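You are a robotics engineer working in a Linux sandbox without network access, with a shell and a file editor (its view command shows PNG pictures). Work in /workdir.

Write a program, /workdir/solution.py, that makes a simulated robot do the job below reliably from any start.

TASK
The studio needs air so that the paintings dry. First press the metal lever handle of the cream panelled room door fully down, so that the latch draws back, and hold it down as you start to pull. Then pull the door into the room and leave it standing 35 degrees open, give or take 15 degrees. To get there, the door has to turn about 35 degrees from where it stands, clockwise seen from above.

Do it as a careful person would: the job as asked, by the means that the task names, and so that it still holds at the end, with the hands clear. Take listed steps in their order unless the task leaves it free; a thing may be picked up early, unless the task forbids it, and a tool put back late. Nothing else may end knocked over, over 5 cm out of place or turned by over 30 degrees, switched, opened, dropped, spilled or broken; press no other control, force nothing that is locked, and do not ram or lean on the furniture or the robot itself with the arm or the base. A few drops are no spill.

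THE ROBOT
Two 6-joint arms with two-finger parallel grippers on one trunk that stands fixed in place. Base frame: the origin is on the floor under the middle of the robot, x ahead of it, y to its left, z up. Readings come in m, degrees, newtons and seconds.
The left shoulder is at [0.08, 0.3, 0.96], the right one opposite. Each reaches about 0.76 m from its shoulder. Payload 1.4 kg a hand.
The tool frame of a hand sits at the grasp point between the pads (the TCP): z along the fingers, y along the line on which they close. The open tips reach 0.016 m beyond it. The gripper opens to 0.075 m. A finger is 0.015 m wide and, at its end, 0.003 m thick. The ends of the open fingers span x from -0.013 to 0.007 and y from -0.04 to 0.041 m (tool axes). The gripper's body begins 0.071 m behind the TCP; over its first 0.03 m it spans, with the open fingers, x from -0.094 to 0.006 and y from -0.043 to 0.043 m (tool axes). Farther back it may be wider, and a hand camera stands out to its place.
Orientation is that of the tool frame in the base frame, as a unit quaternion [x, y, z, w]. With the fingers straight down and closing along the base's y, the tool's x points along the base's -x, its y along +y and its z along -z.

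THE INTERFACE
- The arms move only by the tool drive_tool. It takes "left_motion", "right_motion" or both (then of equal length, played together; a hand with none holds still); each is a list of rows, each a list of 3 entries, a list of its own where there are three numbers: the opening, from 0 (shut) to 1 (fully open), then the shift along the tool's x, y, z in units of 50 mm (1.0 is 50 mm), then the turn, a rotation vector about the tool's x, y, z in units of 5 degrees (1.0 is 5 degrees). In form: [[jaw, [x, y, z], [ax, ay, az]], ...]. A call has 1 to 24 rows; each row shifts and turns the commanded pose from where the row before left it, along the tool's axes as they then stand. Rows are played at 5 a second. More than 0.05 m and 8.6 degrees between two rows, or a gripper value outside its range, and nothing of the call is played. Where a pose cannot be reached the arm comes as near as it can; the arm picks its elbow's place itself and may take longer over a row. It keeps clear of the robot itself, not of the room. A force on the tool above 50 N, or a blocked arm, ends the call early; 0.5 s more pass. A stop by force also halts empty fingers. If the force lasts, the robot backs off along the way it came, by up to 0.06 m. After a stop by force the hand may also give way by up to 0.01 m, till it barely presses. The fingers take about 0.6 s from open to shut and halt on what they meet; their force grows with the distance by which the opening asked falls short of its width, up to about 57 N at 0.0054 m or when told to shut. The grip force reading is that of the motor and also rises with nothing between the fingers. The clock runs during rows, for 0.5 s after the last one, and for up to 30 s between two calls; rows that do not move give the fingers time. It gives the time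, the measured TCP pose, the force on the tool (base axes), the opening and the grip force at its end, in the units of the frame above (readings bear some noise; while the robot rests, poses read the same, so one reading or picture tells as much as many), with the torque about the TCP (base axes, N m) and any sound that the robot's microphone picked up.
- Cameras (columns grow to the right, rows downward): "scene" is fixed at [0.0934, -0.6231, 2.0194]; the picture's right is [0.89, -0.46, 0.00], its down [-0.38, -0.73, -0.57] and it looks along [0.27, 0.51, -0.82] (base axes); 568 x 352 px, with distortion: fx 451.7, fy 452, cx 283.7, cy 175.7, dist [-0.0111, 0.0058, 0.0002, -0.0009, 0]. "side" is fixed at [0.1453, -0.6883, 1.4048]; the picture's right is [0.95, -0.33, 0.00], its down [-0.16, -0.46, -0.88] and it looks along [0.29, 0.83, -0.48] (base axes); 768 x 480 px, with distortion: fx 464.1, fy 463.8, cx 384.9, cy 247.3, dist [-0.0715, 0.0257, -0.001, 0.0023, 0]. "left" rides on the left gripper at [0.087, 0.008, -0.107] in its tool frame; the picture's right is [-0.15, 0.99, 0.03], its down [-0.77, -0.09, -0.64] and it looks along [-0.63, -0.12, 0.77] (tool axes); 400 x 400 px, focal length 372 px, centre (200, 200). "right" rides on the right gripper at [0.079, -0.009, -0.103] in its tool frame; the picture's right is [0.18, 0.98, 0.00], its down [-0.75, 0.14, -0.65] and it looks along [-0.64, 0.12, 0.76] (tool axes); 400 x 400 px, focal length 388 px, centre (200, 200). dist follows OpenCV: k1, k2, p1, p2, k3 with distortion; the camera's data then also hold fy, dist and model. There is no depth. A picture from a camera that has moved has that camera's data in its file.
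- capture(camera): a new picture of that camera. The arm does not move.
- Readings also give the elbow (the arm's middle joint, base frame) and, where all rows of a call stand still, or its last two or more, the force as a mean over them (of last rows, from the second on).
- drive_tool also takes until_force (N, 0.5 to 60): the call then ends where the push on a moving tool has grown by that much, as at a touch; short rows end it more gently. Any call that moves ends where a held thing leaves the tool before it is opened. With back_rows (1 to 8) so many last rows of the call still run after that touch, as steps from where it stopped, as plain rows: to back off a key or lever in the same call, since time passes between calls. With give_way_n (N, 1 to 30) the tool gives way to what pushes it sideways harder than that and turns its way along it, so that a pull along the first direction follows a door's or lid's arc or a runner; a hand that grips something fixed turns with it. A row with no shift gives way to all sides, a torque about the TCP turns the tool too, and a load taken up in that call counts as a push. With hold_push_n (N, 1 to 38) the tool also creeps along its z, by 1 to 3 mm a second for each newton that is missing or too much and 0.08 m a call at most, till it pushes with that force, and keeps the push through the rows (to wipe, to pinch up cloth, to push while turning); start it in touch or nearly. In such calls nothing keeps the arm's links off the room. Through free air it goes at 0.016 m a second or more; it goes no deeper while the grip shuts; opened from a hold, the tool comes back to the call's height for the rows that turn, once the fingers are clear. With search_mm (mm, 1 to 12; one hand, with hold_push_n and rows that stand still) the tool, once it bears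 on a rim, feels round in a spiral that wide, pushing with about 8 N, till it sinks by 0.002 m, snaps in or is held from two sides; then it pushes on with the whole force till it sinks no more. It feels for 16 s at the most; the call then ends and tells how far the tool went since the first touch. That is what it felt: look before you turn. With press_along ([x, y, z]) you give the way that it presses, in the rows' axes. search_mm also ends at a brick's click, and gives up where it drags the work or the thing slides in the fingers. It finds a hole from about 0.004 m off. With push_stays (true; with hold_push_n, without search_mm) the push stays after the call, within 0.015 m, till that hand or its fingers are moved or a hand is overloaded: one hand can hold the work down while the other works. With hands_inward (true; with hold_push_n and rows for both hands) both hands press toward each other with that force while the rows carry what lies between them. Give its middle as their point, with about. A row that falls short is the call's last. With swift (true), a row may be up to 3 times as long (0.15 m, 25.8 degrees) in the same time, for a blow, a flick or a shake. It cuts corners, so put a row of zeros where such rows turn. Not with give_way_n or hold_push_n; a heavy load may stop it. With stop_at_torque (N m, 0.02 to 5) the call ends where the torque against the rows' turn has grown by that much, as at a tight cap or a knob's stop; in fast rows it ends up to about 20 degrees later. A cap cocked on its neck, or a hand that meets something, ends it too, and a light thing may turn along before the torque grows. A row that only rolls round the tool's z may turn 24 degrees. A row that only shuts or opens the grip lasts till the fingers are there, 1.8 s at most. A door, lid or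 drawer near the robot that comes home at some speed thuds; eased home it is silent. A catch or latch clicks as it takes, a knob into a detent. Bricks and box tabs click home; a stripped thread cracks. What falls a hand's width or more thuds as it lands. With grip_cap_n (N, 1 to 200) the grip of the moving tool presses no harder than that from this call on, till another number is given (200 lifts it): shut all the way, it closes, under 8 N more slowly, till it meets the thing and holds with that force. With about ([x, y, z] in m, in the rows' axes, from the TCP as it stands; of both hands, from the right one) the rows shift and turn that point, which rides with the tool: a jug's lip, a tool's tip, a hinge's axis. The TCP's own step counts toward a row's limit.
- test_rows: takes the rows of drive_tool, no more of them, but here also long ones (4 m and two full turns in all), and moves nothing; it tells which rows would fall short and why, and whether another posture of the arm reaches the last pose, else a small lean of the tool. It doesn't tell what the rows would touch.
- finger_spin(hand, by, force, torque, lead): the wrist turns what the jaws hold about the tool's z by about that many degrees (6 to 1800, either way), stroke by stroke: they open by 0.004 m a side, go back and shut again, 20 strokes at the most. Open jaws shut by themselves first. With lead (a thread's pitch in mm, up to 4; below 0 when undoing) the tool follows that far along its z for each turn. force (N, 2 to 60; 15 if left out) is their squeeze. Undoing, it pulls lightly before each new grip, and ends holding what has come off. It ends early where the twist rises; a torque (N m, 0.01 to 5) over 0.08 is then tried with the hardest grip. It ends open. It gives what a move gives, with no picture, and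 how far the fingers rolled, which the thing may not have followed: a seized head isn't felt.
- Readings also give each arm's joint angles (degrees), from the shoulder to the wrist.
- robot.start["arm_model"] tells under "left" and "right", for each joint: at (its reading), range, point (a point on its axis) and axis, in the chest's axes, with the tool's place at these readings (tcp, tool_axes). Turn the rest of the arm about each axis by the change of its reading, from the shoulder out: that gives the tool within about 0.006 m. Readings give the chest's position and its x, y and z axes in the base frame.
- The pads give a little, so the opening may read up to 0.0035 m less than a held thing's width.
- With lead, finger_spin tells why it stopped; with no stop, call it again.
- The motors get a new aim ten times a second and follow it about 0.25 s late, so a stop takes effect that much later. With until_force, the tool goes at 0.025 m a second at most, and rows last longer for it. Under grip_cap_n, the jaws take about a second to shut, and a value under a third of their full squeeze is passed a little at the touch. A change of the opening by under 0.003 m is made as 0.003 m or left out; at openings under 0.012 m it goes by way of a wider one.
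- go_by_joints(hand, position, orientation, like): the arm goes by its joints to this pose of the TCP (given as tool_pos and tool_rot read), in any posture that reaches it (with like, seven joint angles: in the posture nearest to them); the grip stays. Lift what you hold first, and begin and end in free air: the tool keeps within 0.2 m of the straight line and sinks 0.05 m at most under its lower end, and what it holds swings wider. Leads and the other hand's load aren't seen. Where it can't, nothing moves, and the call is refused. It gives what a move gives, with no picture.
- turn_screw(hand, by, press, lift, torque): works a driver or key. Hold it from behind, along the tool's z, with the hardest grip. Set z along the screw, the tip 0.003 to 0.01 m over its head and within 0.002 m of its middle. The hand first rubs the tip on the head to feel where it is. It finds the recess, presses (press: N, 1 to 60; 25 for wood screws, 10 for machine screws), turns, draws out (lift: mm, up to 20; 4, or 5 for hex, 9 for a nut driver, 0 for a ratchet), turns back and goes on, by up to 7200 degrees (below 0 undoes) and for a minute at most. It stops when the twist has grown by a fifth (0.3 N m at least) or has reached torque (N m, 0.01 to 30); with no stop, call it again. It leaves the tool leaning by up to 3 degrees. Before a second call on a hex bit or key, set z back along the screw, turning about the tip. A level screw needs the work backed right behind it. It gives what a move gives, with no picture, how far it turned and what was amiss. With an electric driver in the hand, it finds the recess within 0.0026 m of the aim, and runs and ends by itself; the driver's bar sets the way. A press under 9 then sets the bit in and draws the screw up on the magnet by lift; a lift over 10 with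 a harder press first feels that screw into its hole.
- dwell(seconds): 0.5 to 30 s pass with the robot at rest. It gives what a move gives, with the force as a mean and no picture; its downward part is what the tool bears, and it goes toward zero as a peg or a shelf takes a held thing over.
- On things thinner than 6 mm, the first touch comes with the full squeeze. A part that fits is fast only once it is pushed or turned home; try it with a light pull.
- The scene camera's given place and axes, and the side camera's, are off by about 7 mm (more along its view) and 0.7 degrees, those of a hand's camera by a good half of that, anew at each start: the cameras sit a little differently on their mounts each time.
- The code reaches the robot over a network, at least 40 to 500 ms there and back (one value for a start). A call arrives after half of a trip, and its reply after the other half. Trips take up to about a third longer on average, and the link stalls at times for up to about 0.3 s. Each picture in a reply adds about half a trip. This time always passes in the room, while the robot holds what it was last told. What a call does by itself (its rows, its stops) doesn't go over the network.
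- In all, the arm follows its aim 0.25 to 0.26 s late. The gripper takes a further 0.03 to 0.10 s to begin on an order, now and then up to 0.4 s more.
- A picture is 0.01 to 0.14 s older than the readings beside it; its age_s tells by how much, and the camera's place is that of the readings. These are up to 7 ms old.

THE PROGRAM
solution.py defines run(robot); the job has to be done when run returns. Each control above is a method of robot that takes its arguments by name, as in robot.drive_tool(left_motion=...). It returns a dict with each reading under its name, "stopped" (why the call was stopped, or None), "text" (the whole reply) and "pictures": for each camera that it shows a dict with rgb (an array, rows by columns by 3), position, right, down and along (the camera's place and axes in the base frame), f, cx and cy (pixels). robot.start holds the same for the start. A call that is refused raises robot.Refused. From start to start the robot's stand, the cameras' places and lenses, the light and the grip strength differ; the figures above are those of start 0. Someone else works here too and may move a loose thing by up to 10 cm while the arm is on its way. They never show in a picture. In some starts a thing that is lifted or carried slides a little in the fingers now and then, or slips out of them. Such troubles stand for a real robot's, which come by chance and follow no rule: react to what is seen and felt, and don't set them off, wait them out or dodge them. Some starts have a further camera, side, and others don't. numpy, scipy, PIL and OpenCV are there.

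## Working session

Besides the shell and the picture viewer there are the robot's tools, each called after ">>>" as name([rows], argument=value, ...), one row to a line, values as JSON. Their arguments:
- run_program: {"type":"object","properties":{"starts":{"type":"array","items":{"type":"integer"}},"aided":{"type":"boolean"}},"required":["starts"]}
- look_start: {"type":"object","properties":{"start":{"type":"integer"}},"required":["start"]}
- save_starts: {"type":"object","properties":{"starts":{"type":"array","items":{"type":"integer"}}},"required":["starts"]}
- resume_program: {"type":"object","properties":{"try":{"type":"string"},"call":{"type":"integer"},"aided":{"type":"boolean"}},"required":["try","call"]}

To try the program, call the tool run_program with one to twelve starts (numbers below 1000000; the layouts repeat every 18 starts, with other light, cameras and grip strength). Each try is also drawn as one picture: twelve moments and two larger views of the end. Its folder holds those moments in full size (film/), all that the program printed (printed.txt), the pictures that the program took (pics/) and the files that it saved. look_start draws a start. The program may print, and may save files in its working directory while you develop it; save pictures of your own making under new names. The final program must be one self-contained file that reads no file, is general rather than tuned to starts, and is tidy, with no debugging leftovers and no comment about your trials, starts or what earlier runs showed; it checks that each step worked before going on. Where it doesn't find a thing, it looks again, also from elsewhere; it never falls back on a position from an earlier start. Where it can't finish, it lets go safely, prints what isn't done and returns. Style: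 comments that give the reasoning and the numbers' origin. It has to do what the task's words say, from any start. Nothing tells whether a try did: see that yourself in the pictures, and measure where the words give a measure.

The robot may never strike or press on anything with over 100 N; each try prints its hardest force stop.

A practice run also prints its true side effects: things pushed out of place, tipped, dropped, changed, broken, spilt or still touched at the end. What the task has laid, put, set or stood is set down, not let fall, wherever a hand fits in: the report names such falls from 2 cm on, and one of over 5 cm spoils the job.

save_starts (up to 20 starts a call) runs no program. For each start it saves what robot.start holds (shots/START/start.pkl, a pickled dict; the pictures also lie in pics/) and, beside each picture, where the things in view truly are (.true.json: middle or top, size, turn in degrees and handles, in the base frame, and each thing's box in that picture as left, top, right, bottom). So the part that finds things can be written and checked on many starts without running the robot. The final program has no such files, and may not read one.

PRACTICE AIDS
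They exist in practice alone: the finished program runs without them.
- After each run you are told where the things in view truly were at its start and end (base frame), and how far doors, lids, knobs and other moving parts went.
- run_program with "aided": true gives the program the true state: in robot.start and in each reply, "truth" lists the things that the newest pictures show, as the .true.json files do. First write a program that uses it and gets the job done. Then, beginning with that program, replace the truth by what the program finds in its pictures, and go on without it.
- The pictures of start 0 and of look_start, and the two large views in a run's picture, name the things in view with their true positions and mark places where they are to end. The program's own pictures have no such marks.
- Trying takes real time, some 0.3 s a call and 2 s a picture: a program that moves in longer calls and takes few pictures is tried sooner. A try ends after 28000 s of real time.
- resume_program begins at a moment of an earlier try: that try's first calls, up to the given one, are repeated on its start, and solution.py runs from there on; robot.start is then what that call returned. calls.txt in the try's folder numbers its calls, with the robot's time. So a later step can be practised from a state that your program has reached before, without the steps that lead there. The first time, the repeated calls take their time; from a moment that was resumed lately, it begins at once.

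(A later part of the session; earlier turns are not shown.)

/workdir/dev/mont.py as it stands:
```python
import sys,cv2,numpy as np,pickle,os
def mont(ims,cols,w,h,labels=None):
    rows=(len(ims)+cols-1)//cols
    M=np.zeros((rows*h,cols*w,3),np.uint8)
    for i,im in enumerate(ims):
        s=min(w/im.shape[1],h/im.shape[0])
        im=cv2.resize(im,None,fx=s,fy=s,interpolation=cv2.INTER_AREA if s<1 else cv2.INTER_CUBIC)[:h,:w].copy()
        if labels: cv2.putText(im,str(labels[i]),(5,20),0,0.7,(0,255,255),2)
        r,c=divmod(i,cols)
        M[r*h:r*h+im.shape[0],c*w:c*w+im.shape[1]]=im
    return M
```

View /workdir/dev/m_scene0.png

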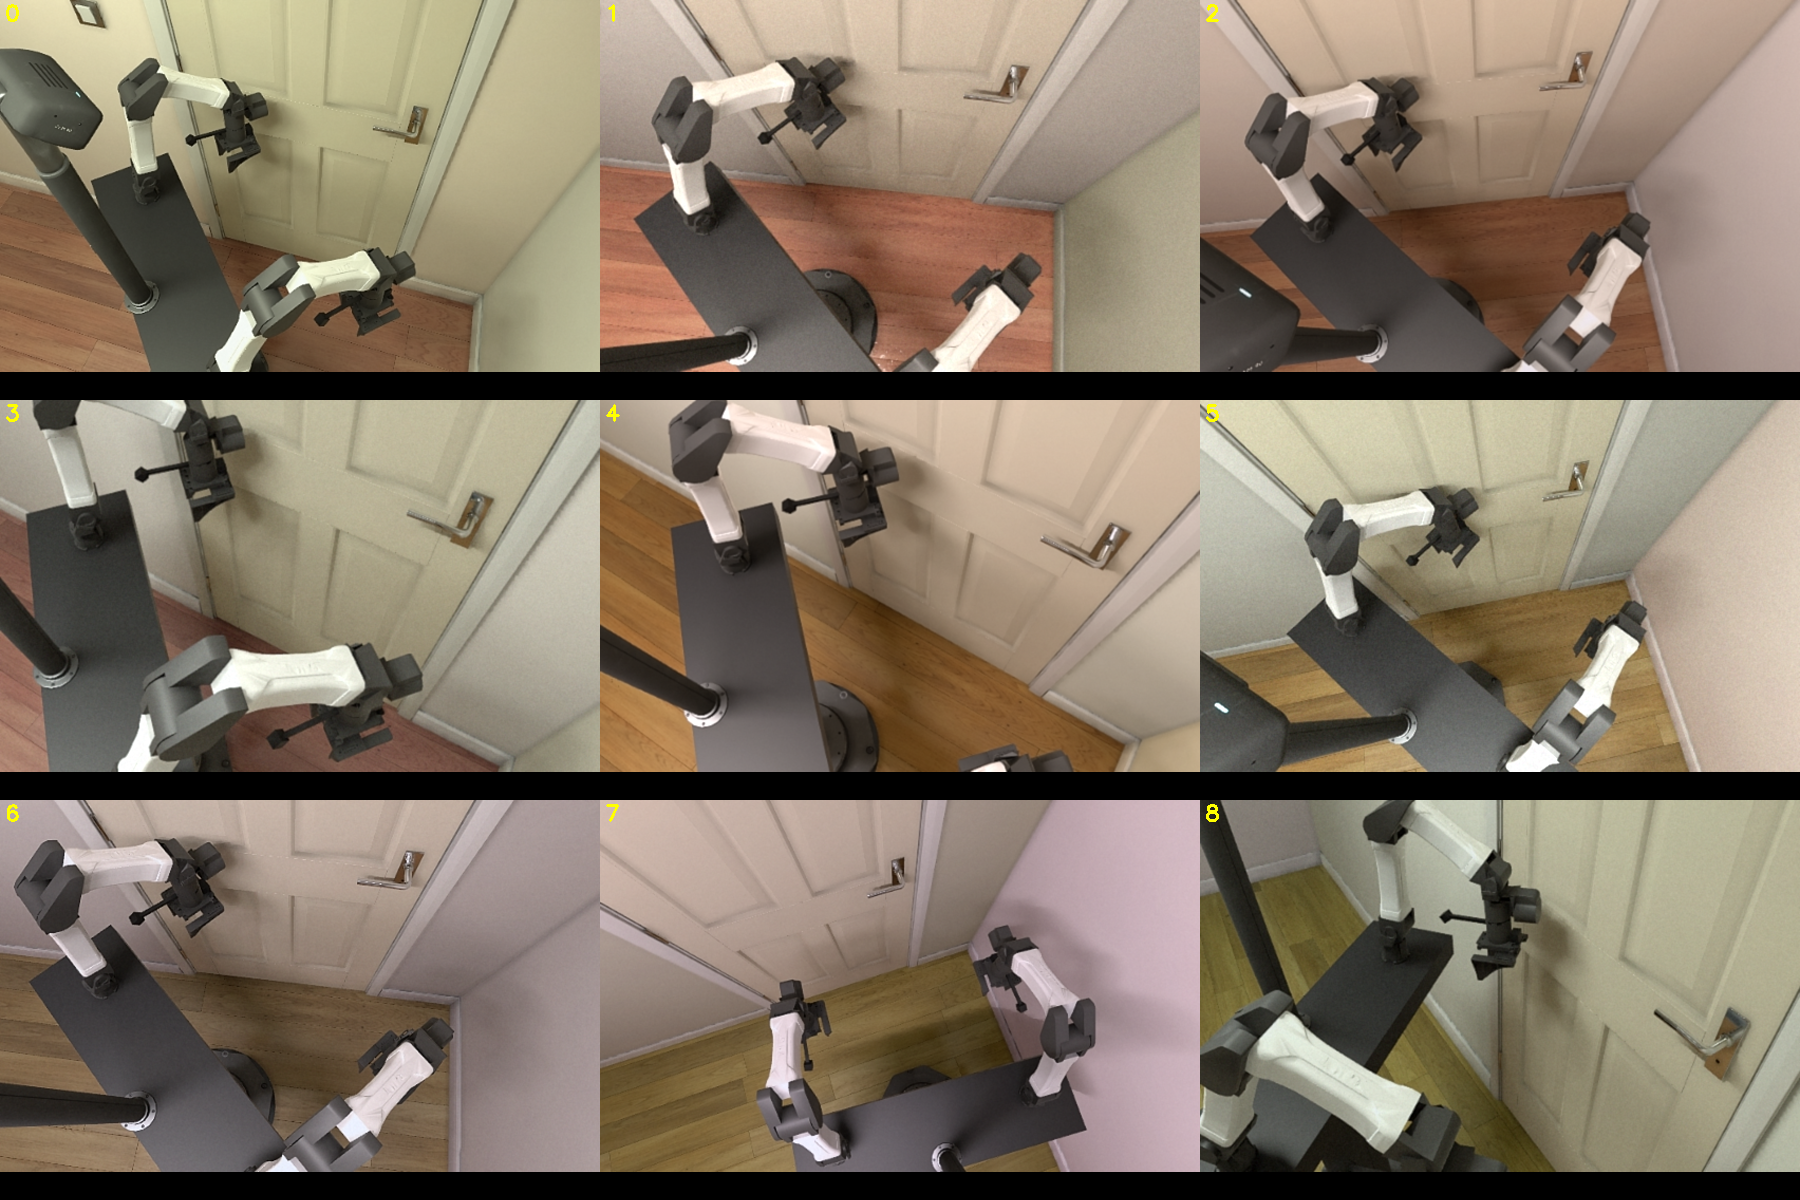

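View /workdir/dev/m_scene1.png

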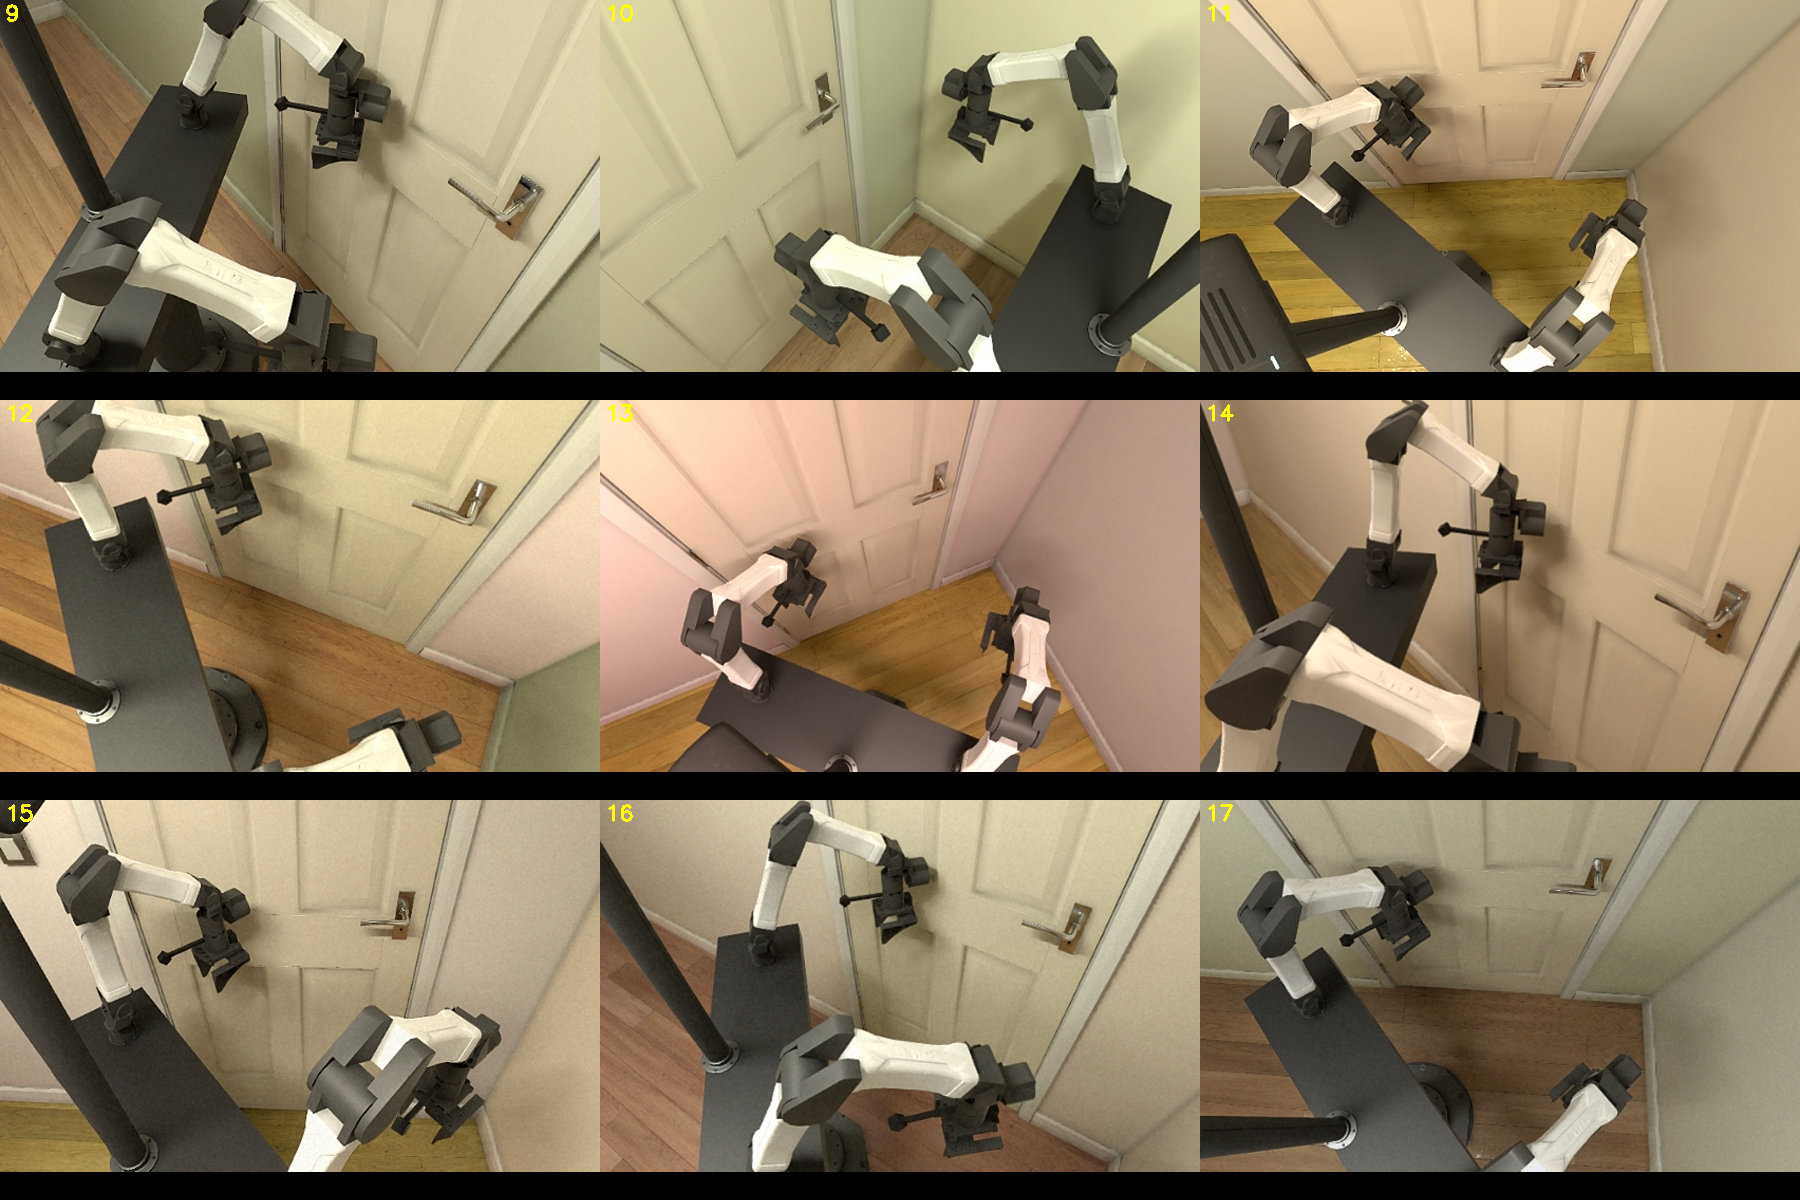

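View /workdir/dev/m_side0.png

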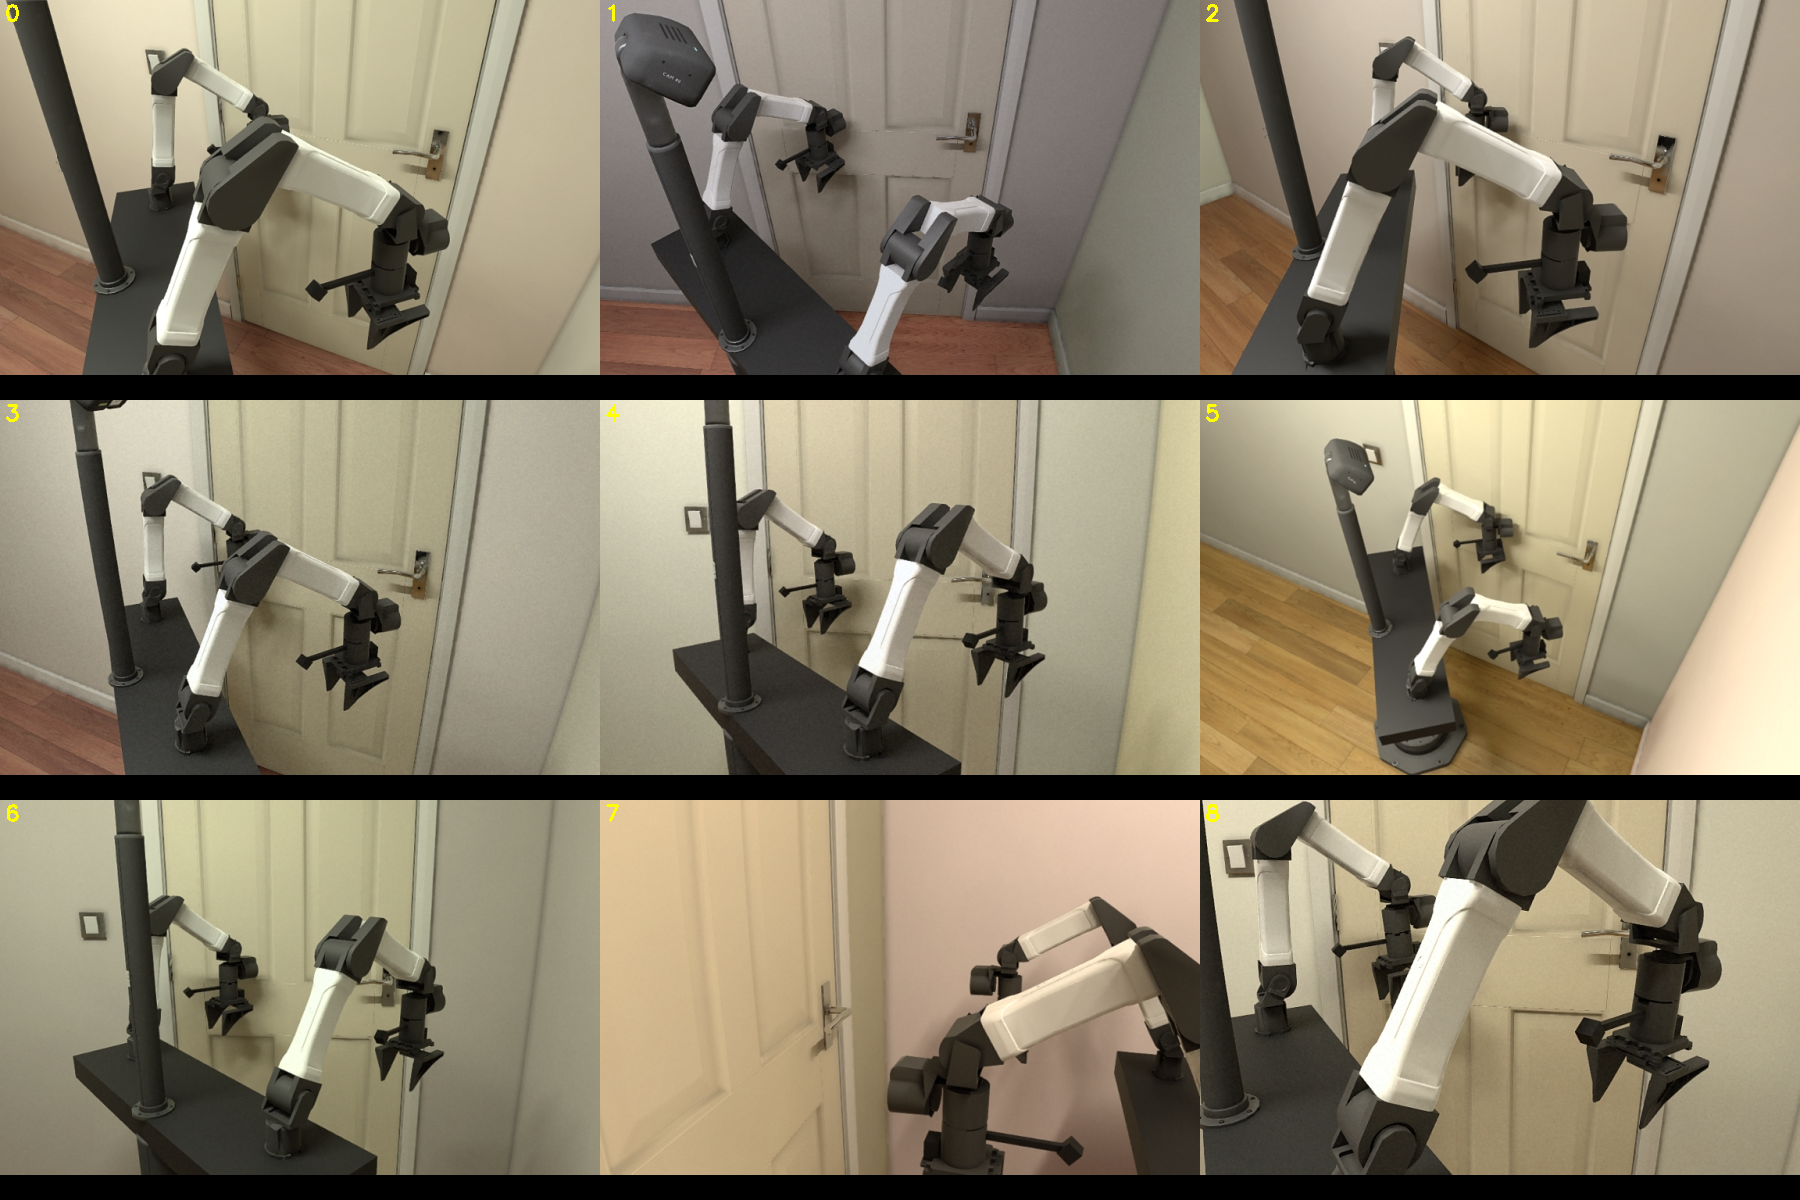

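View /workdir/dev/m_side1.png

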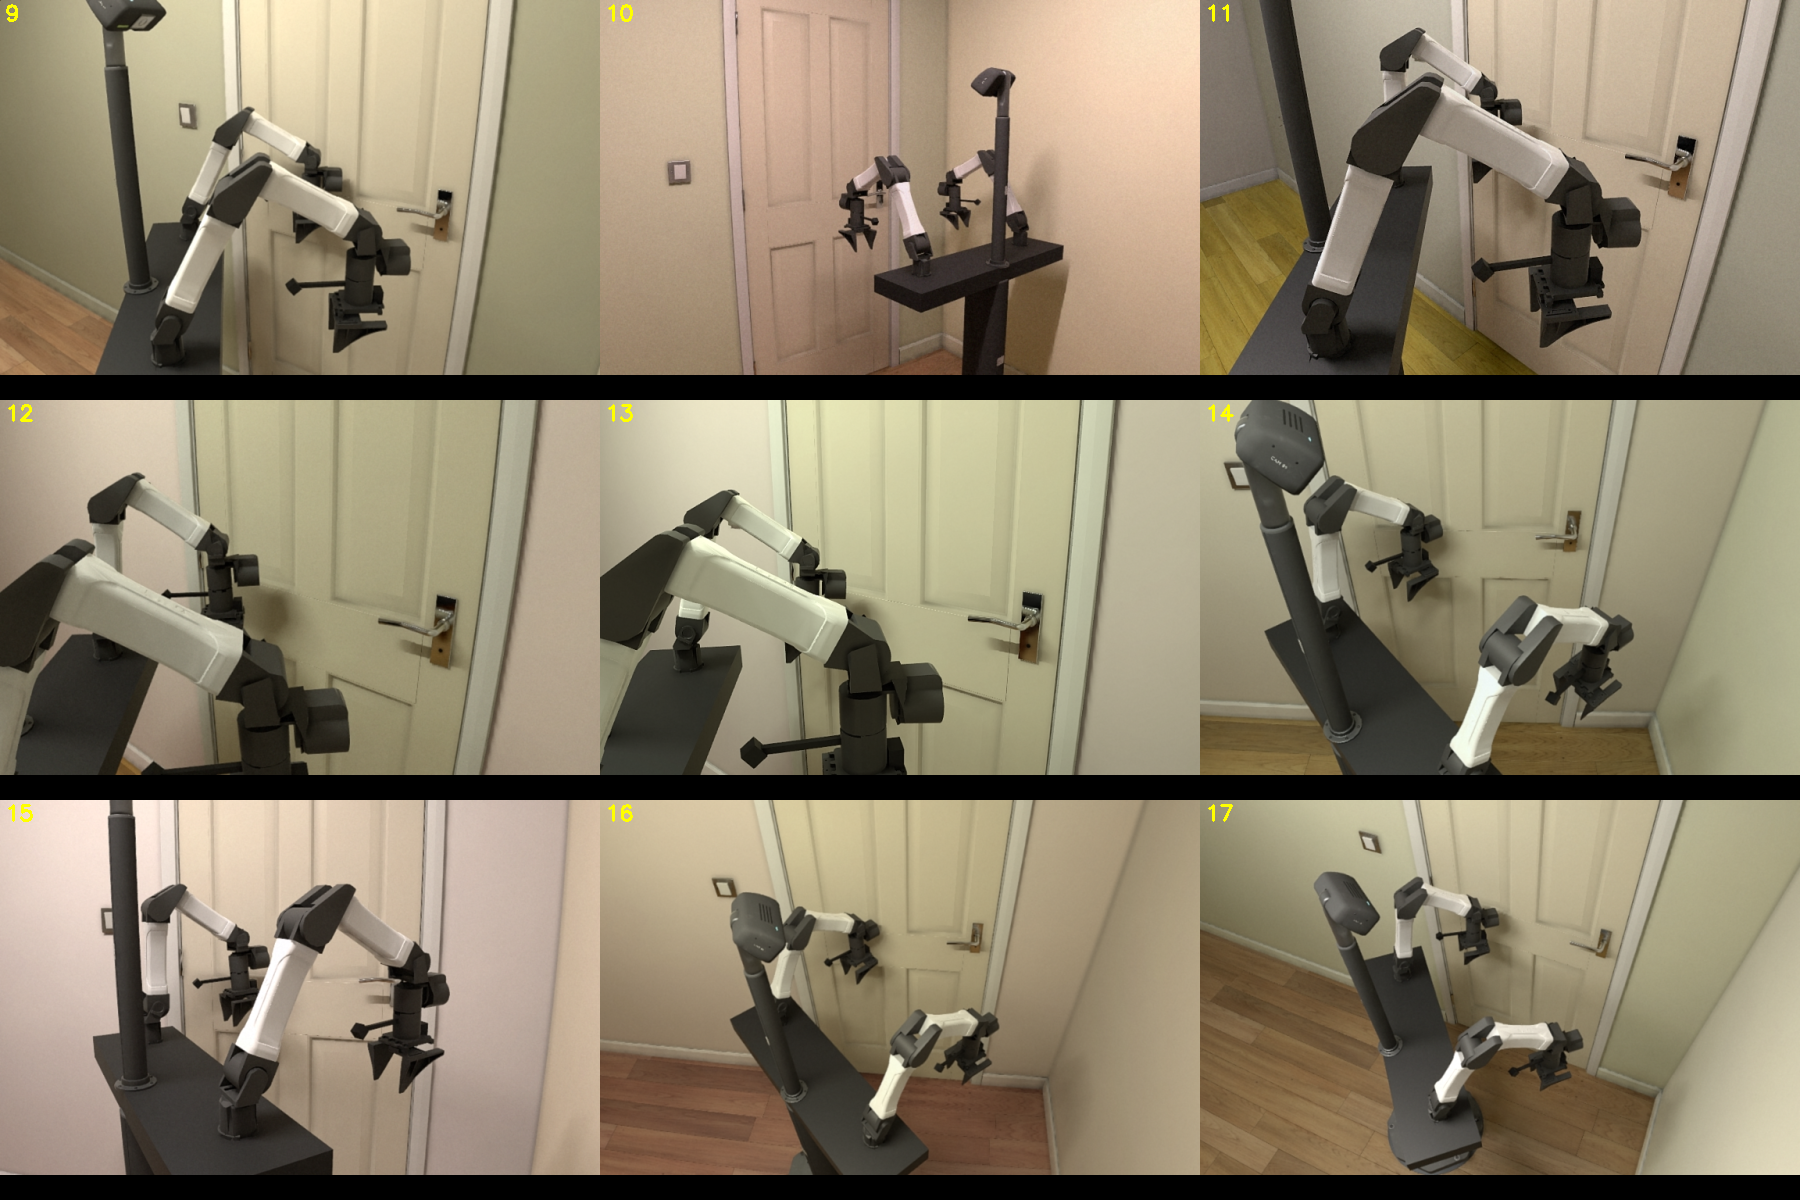

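>>> save_starts(starts=[18,19,20,21,22,23,24,25,26,27,28,29,30,31,32,33,34,35,43,46])

```text
shots/18: start.pkl, pics/000_scene.true.json, pics/000_right.true.json, pics/000_left.true.json, pics/000_side.true.json
shots/19: start.pkl, pics/000_scene.true.json, pics/000_right.true.json, pics/000_left.true.json, pics/000_side.true.json
shots/20: start.pkl, pics/000_scene.true.json, pics/000_right.true.json, pics/000_left.true.json, pics/000_side.true.json
shots/21: start.pkl, pics/000_scene.true.json, pics/000_right.true.json, pics/000_left.true.json, pics/000_side.true.json
shots/22: start.pkl, pics/000_scene.true.json, pics/000_right.true.json, pics/000_left.true.json, pics/000_side.true.json
shots/23: start.pkl, pics/000_scene.true.json, pics/000_right.true.json, pics/000_left.true.json
shots/24: start.pkl, pics/000_scene.true.json, pics/000_right.true.json, pics/000_left.true.json, pics/000_side.true.json
shots/25: start.pkl, pics/000_scene.true.json, pics/000_right.true.json, pics/000_left.true.json, pics/000_side.true.json
shots/26: start.pkl, pics/000_scene.true.json, pics/000_right.true.json, pics/000_left.true.json, pics/000_side.true.json
shots/27: start.pkl, pics/000_scene.true.json, pics/000_right.true.json, pics/000_left.true.json, pics/000_side.true.json
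shots/28: start.pkl, pics/000_scene.true.json, pics/000_right.true.json, pics/000_left.true.json, pics/000_side.true.json
shots/29: start.pkl, pics/000_scene.true.json, pics/000_right.true.json, pics/000_left.true.json, pics/000_side.true.json
shots/30: start.pkl, pics/000_scene.true.json, pics/000_right.true.json, pics/000_left.true.json, pics/000_side.true.json
shots/31: start.pkl, pics/000_scene.true.json, pics/000_right.true.json, pics/000_left.true.json, pics/000_side.true.json
shots/32: start.pkl, pics/000_scene.true.json, pics/000_right.true.json, pics/000_left.true.json, pics/000_side.true.json
shots/33: start.pkl, pics/000_scene.true.json, pics/000_right.true.json, pics/000_left.true.json, pics/000_side.true.json
shots/34: start.pkl, pics/000_scene.true.json, pics/000_right.true.json, pics/000_left.true.json, pics/000_side.true.json
shots/35: start.pkl, pics/000_scene.true.json, pics/000_right.true.json, pics/000_left.true.json
shots/43: start.pkl, pics/000_scene.true.json, pics/000_right.true.json, pics/000_left.true.json, pics/000_side.true.json
shots/46: start.pkl, pics/000_scene.true.json, pics/000_right.true.json, pics/000_left.true.json, pics/000_side.true.json
```

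```bash
cd /workdir && cat > dev/truth.py <<'E'
import json,pickle,os,glob,numpy as np
def starts(): return sorted(int(x) for x in os.listdir('/workdir/shots'))
def load(i): return pickle.load(open(f'/workdir/shots/{i}/start.pkl','rb'))
def truth(i):
    T={}
    for f in glob.glob(f'/workdir/shots/{i}/pics/*.true.json'):
        for t in json.load(open(f))['things']: T[t['name']]=t
    return T
E
python3 -c "
import sys;sys.path.insert(0,'dev')
from truth import *
np.set_printoptions(precision=3,suppress=True,linewidth=200)
for i in sorted(starts(),key=lambda s:(s%18,s)):
    T=truth(i);d=load(i)
    L=T['door lever'];D=T['door']
    P=np.array(L['pivot']);H=np.array(D['pivot']);h=np.array(L['handles'][0])
    u=(P-H)*[1,1,0];r=np.linalg.norm(u);u/=r;n=np.array([u[1],-u[0],0])
    ax=np.array(L['axis'])
    R=np.array([u,n,[0,0,1]])
    print(i,P,'r %.4f yaw %.1f ax %.1f'%(r,np.degrees(np.arctan2(-n[1],-n[0])),np.degrees(np.arctan2(-ax[1],-ax[0]))),R@(h-P),R@(D['centre']-P),'dR %.3f dL %.3f'%(np.hypot(h[0]-.06,h[1]+.3),np.hypot(h[0]-.06,h[1]-.3)),len(d['pictures']),d['pictures']['scene']['position'],[k for k in T if 'door' not in k])
"
```

```text
0 [0.82  0.072 1.023] r 0.7197 yaw 47.2 ax 47.0 [-0.071  0.057  0.002] [-0.328 -0.022 -0.021] dR 0.768 dL 0.705 4 [ 0.093 -0.623  2.019] []
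18 [0.82  0.072 1.023] r 0.7197 yaw 47.2 ax 47.0 [-0.071  0.057  0.002] [-0.328 -0.022 -0.021] dR 0.768 dL 0.705 4 [ 0.32  -0.236  1.873] []
1 [0.84  0.031 1.013] r 0.7203 yaw 43.0 ax 42.6 [-0.07   0.058  0.002] [-0.328 -0.022 -0.021] dR 0.771 dL 0.736 4 [ 0.29  -0.199  1.873] []
19 [0.84  0.031 1.013] r 0.7203 yaw 43.0 ax 42.6 [-0.07   0.058  0.002] [-0.328 -0.022 -0.021] dR 0.771 dL 0.736 4 [ 0.257 -0.222  1.858] []
2 [0.803 0.043 1.02 ] r 0.7204 yaw 47.3 ax 47.0 [-0.071  0.057  0.002] [-0.328 -0.022 -0.021] dR 0.740 dL 0.699 4 [ 0.148 -0.203  1.857] []
20 [0.803 0.043 1.02 ] r 0.7204 yaw 47.3 ax 47.0 [-0.071  0.057  0.002] [-0.328 -0.022 -0.021] dR 0.740 dL 0.699 4 [ 0.266 -0.231  1.875] []
3 [ 0.804 -0.035  1.027] r 0.7196 yaw 41.7 ax 41.3 [-0.07   0.058  0.002] [-0.328 -0.022 -0.021] dR 0.711 dL 0.729 4 [ 0.23  -0.515  1.753] []
21 [ 0.804 -0.035  1.027] r 0.7196 yaw 41.7 ax 41.3 [-0.07   0.058  0.002] [-0.328 -0.022 -0.021] dR 0.711 dL 0.729 4 [ 0.396 -0.578  1.716] []
4 [0.783 0.043 1.014] r 0.7202 yaw 43.1 ax 43.0 [-0.071  0.058  0.002] [-0.329 -0.022 -0.021] dR 0.725 dL 0.678 4 [ 0.295 -0.298  1.841] []
22 [0.783 0.043 1.014] r 0.7202 yaw 43.1 ax 43.0 [-0.071  0.058  0.002] [-0.329 -0.022 -0.021] dR 0.725 dL 0.678 4 [ 0.097 -0.124  1.849] []
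5 [0.776 0.043 1.029] r 0.7199 yaw 50.7 ax 50.3 [-0.07   0.057  0.002] [-0.327 -0.023 -0.021] dR 0.714 dL 0.677 4 [ 0.185 -0.206  1.837] []
23 [0.776 0.043 1.029] r 0.7199 yaw 50.7 ax 50.3 [-0.07   0.057  0.002] [-0.327 -0.023 -0.021] dR 0.714 dL 0.677 3 [ 0.265 -0.829  1.91 ] []
6 [0.781 0.012 1.01 ] r 0.7196 yaw 43.0 ax 43.0 [-0.07   0.058  0.002] [-0.328 -0.022 -0.021] dR 0.709 dL 0.689 4 [ 0.217 -0.234  1.867] []
24 [0.781 0.012 1.01 ] r 0.7196 yaw 43.0 ax 43.0 [-0.07   0.058  0.002] [-0.328 -0.022 -0.021] dR 0.709 dL 0.689 4 [ 0.145 -0.16   1.871] []
7 [ 0.82  -0.075  1.023] r 0.7202 yaw 4.5 ax 4.0 [-0.07   0.058  0.002] [-0.327 -0.022 -0.021] dR 0.755 dL 0.763 4 [0.242 0.079 1.905] []
25 [ 0.82  -0.075  1.023] r 0.7202 yaw 4.5 ax 4.0 [-0.07   0.058  0.002] [-0.327 -0.022 -0.021] dR 0.755 dL 0.763 4 [0.071 0.213 2.204] []
43 [ 0.82  -0.075  1.023] r 0.7202 yaw 4.5 ax 4.0 [-0.07   0.058  0.002] [-0.327 -0.022 -0.021] dR 0.755 dL 0.763 4 [ 0.301 -0.076  1.921] []
8 [0.818 0.081 1.023] r 0.7198 yaw 50.1 ax 49.5 [-0.07   0.058  0.002] [-0.328 -0.021 -0.021] dR 0.769 dL 0.702 4 [ 0.622 -0.57   1.623] []
26 [0.818 0.081 1.023] r 0.7198 yaw 50.1 ax 49.5 [-0.07   0.058  0.002] [-0.328 -0.021 -0.021] dR 0.769 dL 0.702 4 [ 0.161 -0.165  1.861] []
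9 [0.776 0.039 1.012] r 0.7199 yaw 48.7 ax 48.7 [-0.07   0.057  0.002] [-0.327 -0.021 -0.021] dR 0.713 dL 0.677 4 [ 0.479 -0.563  1.679] []
27 [0.776 0.039 1.012] r 0.7199 yaw 48.7 ax 48.7 [-0.07   0.057  0.002] [-0.327 -0.021 -0.021] dR 0.713 dL 0.677 4 [ 0.562 -0.596  1.633] []
10 [ 0.79  -0.094  1.028] r 0.7199 yaw -2.8 ax -2.9 [-0.07   0.057  0.002] [-0.327 -0.022 -0.021] dR 0.731 dL 0.748 4 [0.159 0.51  1.729] []
28 [ 0.79  -0.094  1.028] r 0.7199 yaw -2.8 ax -2.9 [-0.07   0.057  0.002] [-0.327 -0.022 -0.021] dR 0.731 dL 0.748 4 [ 0.238 -0.054  1.931] []
46 [ 0.79  -0.094  1.028] r 0.7199 yaw -2.8 ax -2.9 [-0.07   0.057  0.002] [-0.327 -0.022 -0.021] dR 0.731 dL 0.748 4 [0.217 0.058 1.927] []
11 [0.774 0.021 1.023] r 0.7198 yaw 42.5 ax 42.2 [-0.07   0.058  0.002] [-0.328 -0.022 -0.021] dR 0.708 dL 0.678 4 [ 0.178 -0.162  1.878] []
29 [0.774 0.021 1.023] r 0.7198 yaw 42.5 ax 42.2 [-0.07   0.058  0.002] [-0.328 -0.022 -0.021] dR 0.708 dL 0.678 4 [ 0.36  -0.506  1.736] []
12 [0.794 0.074 1.011] r 0.7194 yaw 46.6 ax 46.2 [-0.07   0.058  0.002] [-0.328 -0.022 -0.021] dR 0.747 dL 0.680 4 [ 0.283 -0.279  1.843] []
30 [0.794 0.074 1.011] r 0.7194 yaw 46.6 ax 46.2 [-0.07   0.058  0.002] [-0.328 -0.022 -0.021] dR 0.747 dL 0.680 4 [ 0.273 -0.209  1.867] []
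13 [0.821 0.039 1.025] r 0.7198 yaw 45.0 ax 44.6 [-0.071  0.058  0.002] [-0.328 -0.021 -0.021] dR 0.755 dL 0.716 4 [ 0.126 -0.089  1.877] []
31 [0.821 0.039 1.025] r 0.7198 yaw 45.0 ax 44.6 [-0.071  0.058  0.002] [-0.328 -0.021 -0.021] dR 0.755 dL 0.716 4 [ 0.177 -0.16   1.879] []
14 [0.795 0.085 1.021] r 0.7191 yaw 49.4 ax 49.5 [-0.07   0.057  0.002] [-0.327 -0.022 -0.021] dR 0.752 dL 0.679 4 [ 0.472 -0.62   1.591] []
32 [0.795 0.085 1.021] r 0.7191 yaw 49.4 ax 49.5 [-0.07   0.057  0.002] [-0.327 -0.022 -0.021] dR 0.752 dL 0.679 4 [ 0.2   -0.152  1.873] []
15 [0.772 0.078 1.011] r 0.7192 yaw 47.6 ax 47.0 [-0.07   0.058  0.002] [-0.327 -0.022 -0.021] dR 0.729 dL 0.658 4 [-0.015 -0.463  1.613] []
33 [0.772 0.078 1.011] r 0.7192 yaw 47.6 ax 47.0 [-0.07   0.058  0.002] [-0.327 -0.022 -0.021] dR 0.729 dL 0.658 4 [ 0.017 -0.428  1.665] []
16 [0.832 0.049 1.028] r 0.7205 yaw 45.2 ax 44.6 [-0.071  0.058  0.002] [-0.328 -0.022 -0.021] dR 0.769 dL 0.723 4 [ 0.268 -0.558  1.657] []
34 [0.832 0.049 1.028] r 0.7205 yaw 45.2 ax 44.6 [-0.071  0.058  0.002] [-0.328 -0.022 -0.021] dR 0.769 dL 0.723 4 [ 0.136 -0.37   1.755] []
17 [0.807 0.087 1.016] r 0.7198 yaw 48.6 ax 48.2 [-0.069  0.057  0.002] [-0.327 -0.022 -0.021] dR 0.764 dL 0.690 4 [ 0.256 -0.209  1.866] []
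35 [0.807 0.087 1.016] r 0.7198 yaw 48.6 ax 48.2 [-0.069  0.057  0.002] [-0.327 -0.022 -0.021] dR 0.764 dL 0.690 3 [ 0.106 -0.877  1.768] []
```

```bash
cd /workdir && cat >> dev/truth.py <<'E'
def door_pose(i):
    T=truth(i);P=np.array(T['door lever']['pivot']);H=np.array(T['door']['pivot'])
    u=(P-H);yaw=np.arctan2(u[1],u[0])+np.pi/2-np.radians(0.3)
    R=np.array([[np.sin(yaw),np.cos(yaw),0],[-np.cos(yaw),np.sin(yaw),0],[0,0,1]])
    return R,P
def proj(p,X):
    Rc=np.array([p['right'],p['down'],p['along']]);q=(X-p['position'])@Rc.T
    x=q[...,0]/q[...,2];y=q[...,1]/q[...,2]
    if p.get('dist') is not None:
        k1,k2,p1,p2,k3=p['dist'];r2=x*x+y*y;s=1+k1*r2+k2*r2*r2+k3*r2**3
        x,y=x*s+2*p1*x*y+p2*(r2+2*x*x),y*s+p1*(r2+2*y*y)+2*p2*x*y
    return np.stack([p['f']*x+p['cx'],p.get('fy',p['f'])*y+p['cy']],-1)
E
python3 -c "
import sys;sys.path.insert(0,'dev')
from truth import *
from mont import *
ims=[];L=[]
for i,c in [(12,'side'),(13,'side'),(14,'side'),(5,'side'),(1,'scene'),(7,'scene')]:
    p=load(i)['pictures'][c];R,P=door_pose(i)
    xs=np.arange(-0.9,0.5,0.002);zs=np.arange(0.7,-1.1,-0.002)
    X,Z=np.meshgrid(xs,zs);W=np.stack([X,0*X,Z],-1)@R.T+P
    uv=proj(p,W).astype(np.float32)
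    im=cv2.remap(p['rgb'][...,::-1].copy(),uv[...,0],uv[...,1],cv2.INTER_CUBIC)
    ims.append(im);L.append(f'{i}{c}')
cv2.imwrite('dev/rect.png',mont(ims,3,560,720,L))
ims=[];L=[]
for i,c in [(12,'side'),(13,'side'),(7,'side'),(2,'side'),(8,'scene'),(14,'scene'),(4,'scene'),(12,'scene'),(7,'scene'),(10,'scene'),(13,'scene'),(25,'scene')]:
    p=load(i)['pictures'][c];R,P=door_pose(i)
    u,v=proj(p,P+R@[-0.04,-0.03,-0.02]).astype(int)
    ims.append(p['rgb'][max(v-55,0):v+55,u-65:u+65,::-1].copy());L.append(f'{i}{c}')
cv2.imwrite('dev/crop.png',mont(ims,4,390,330,L))
"
```

```text
(no output)
```

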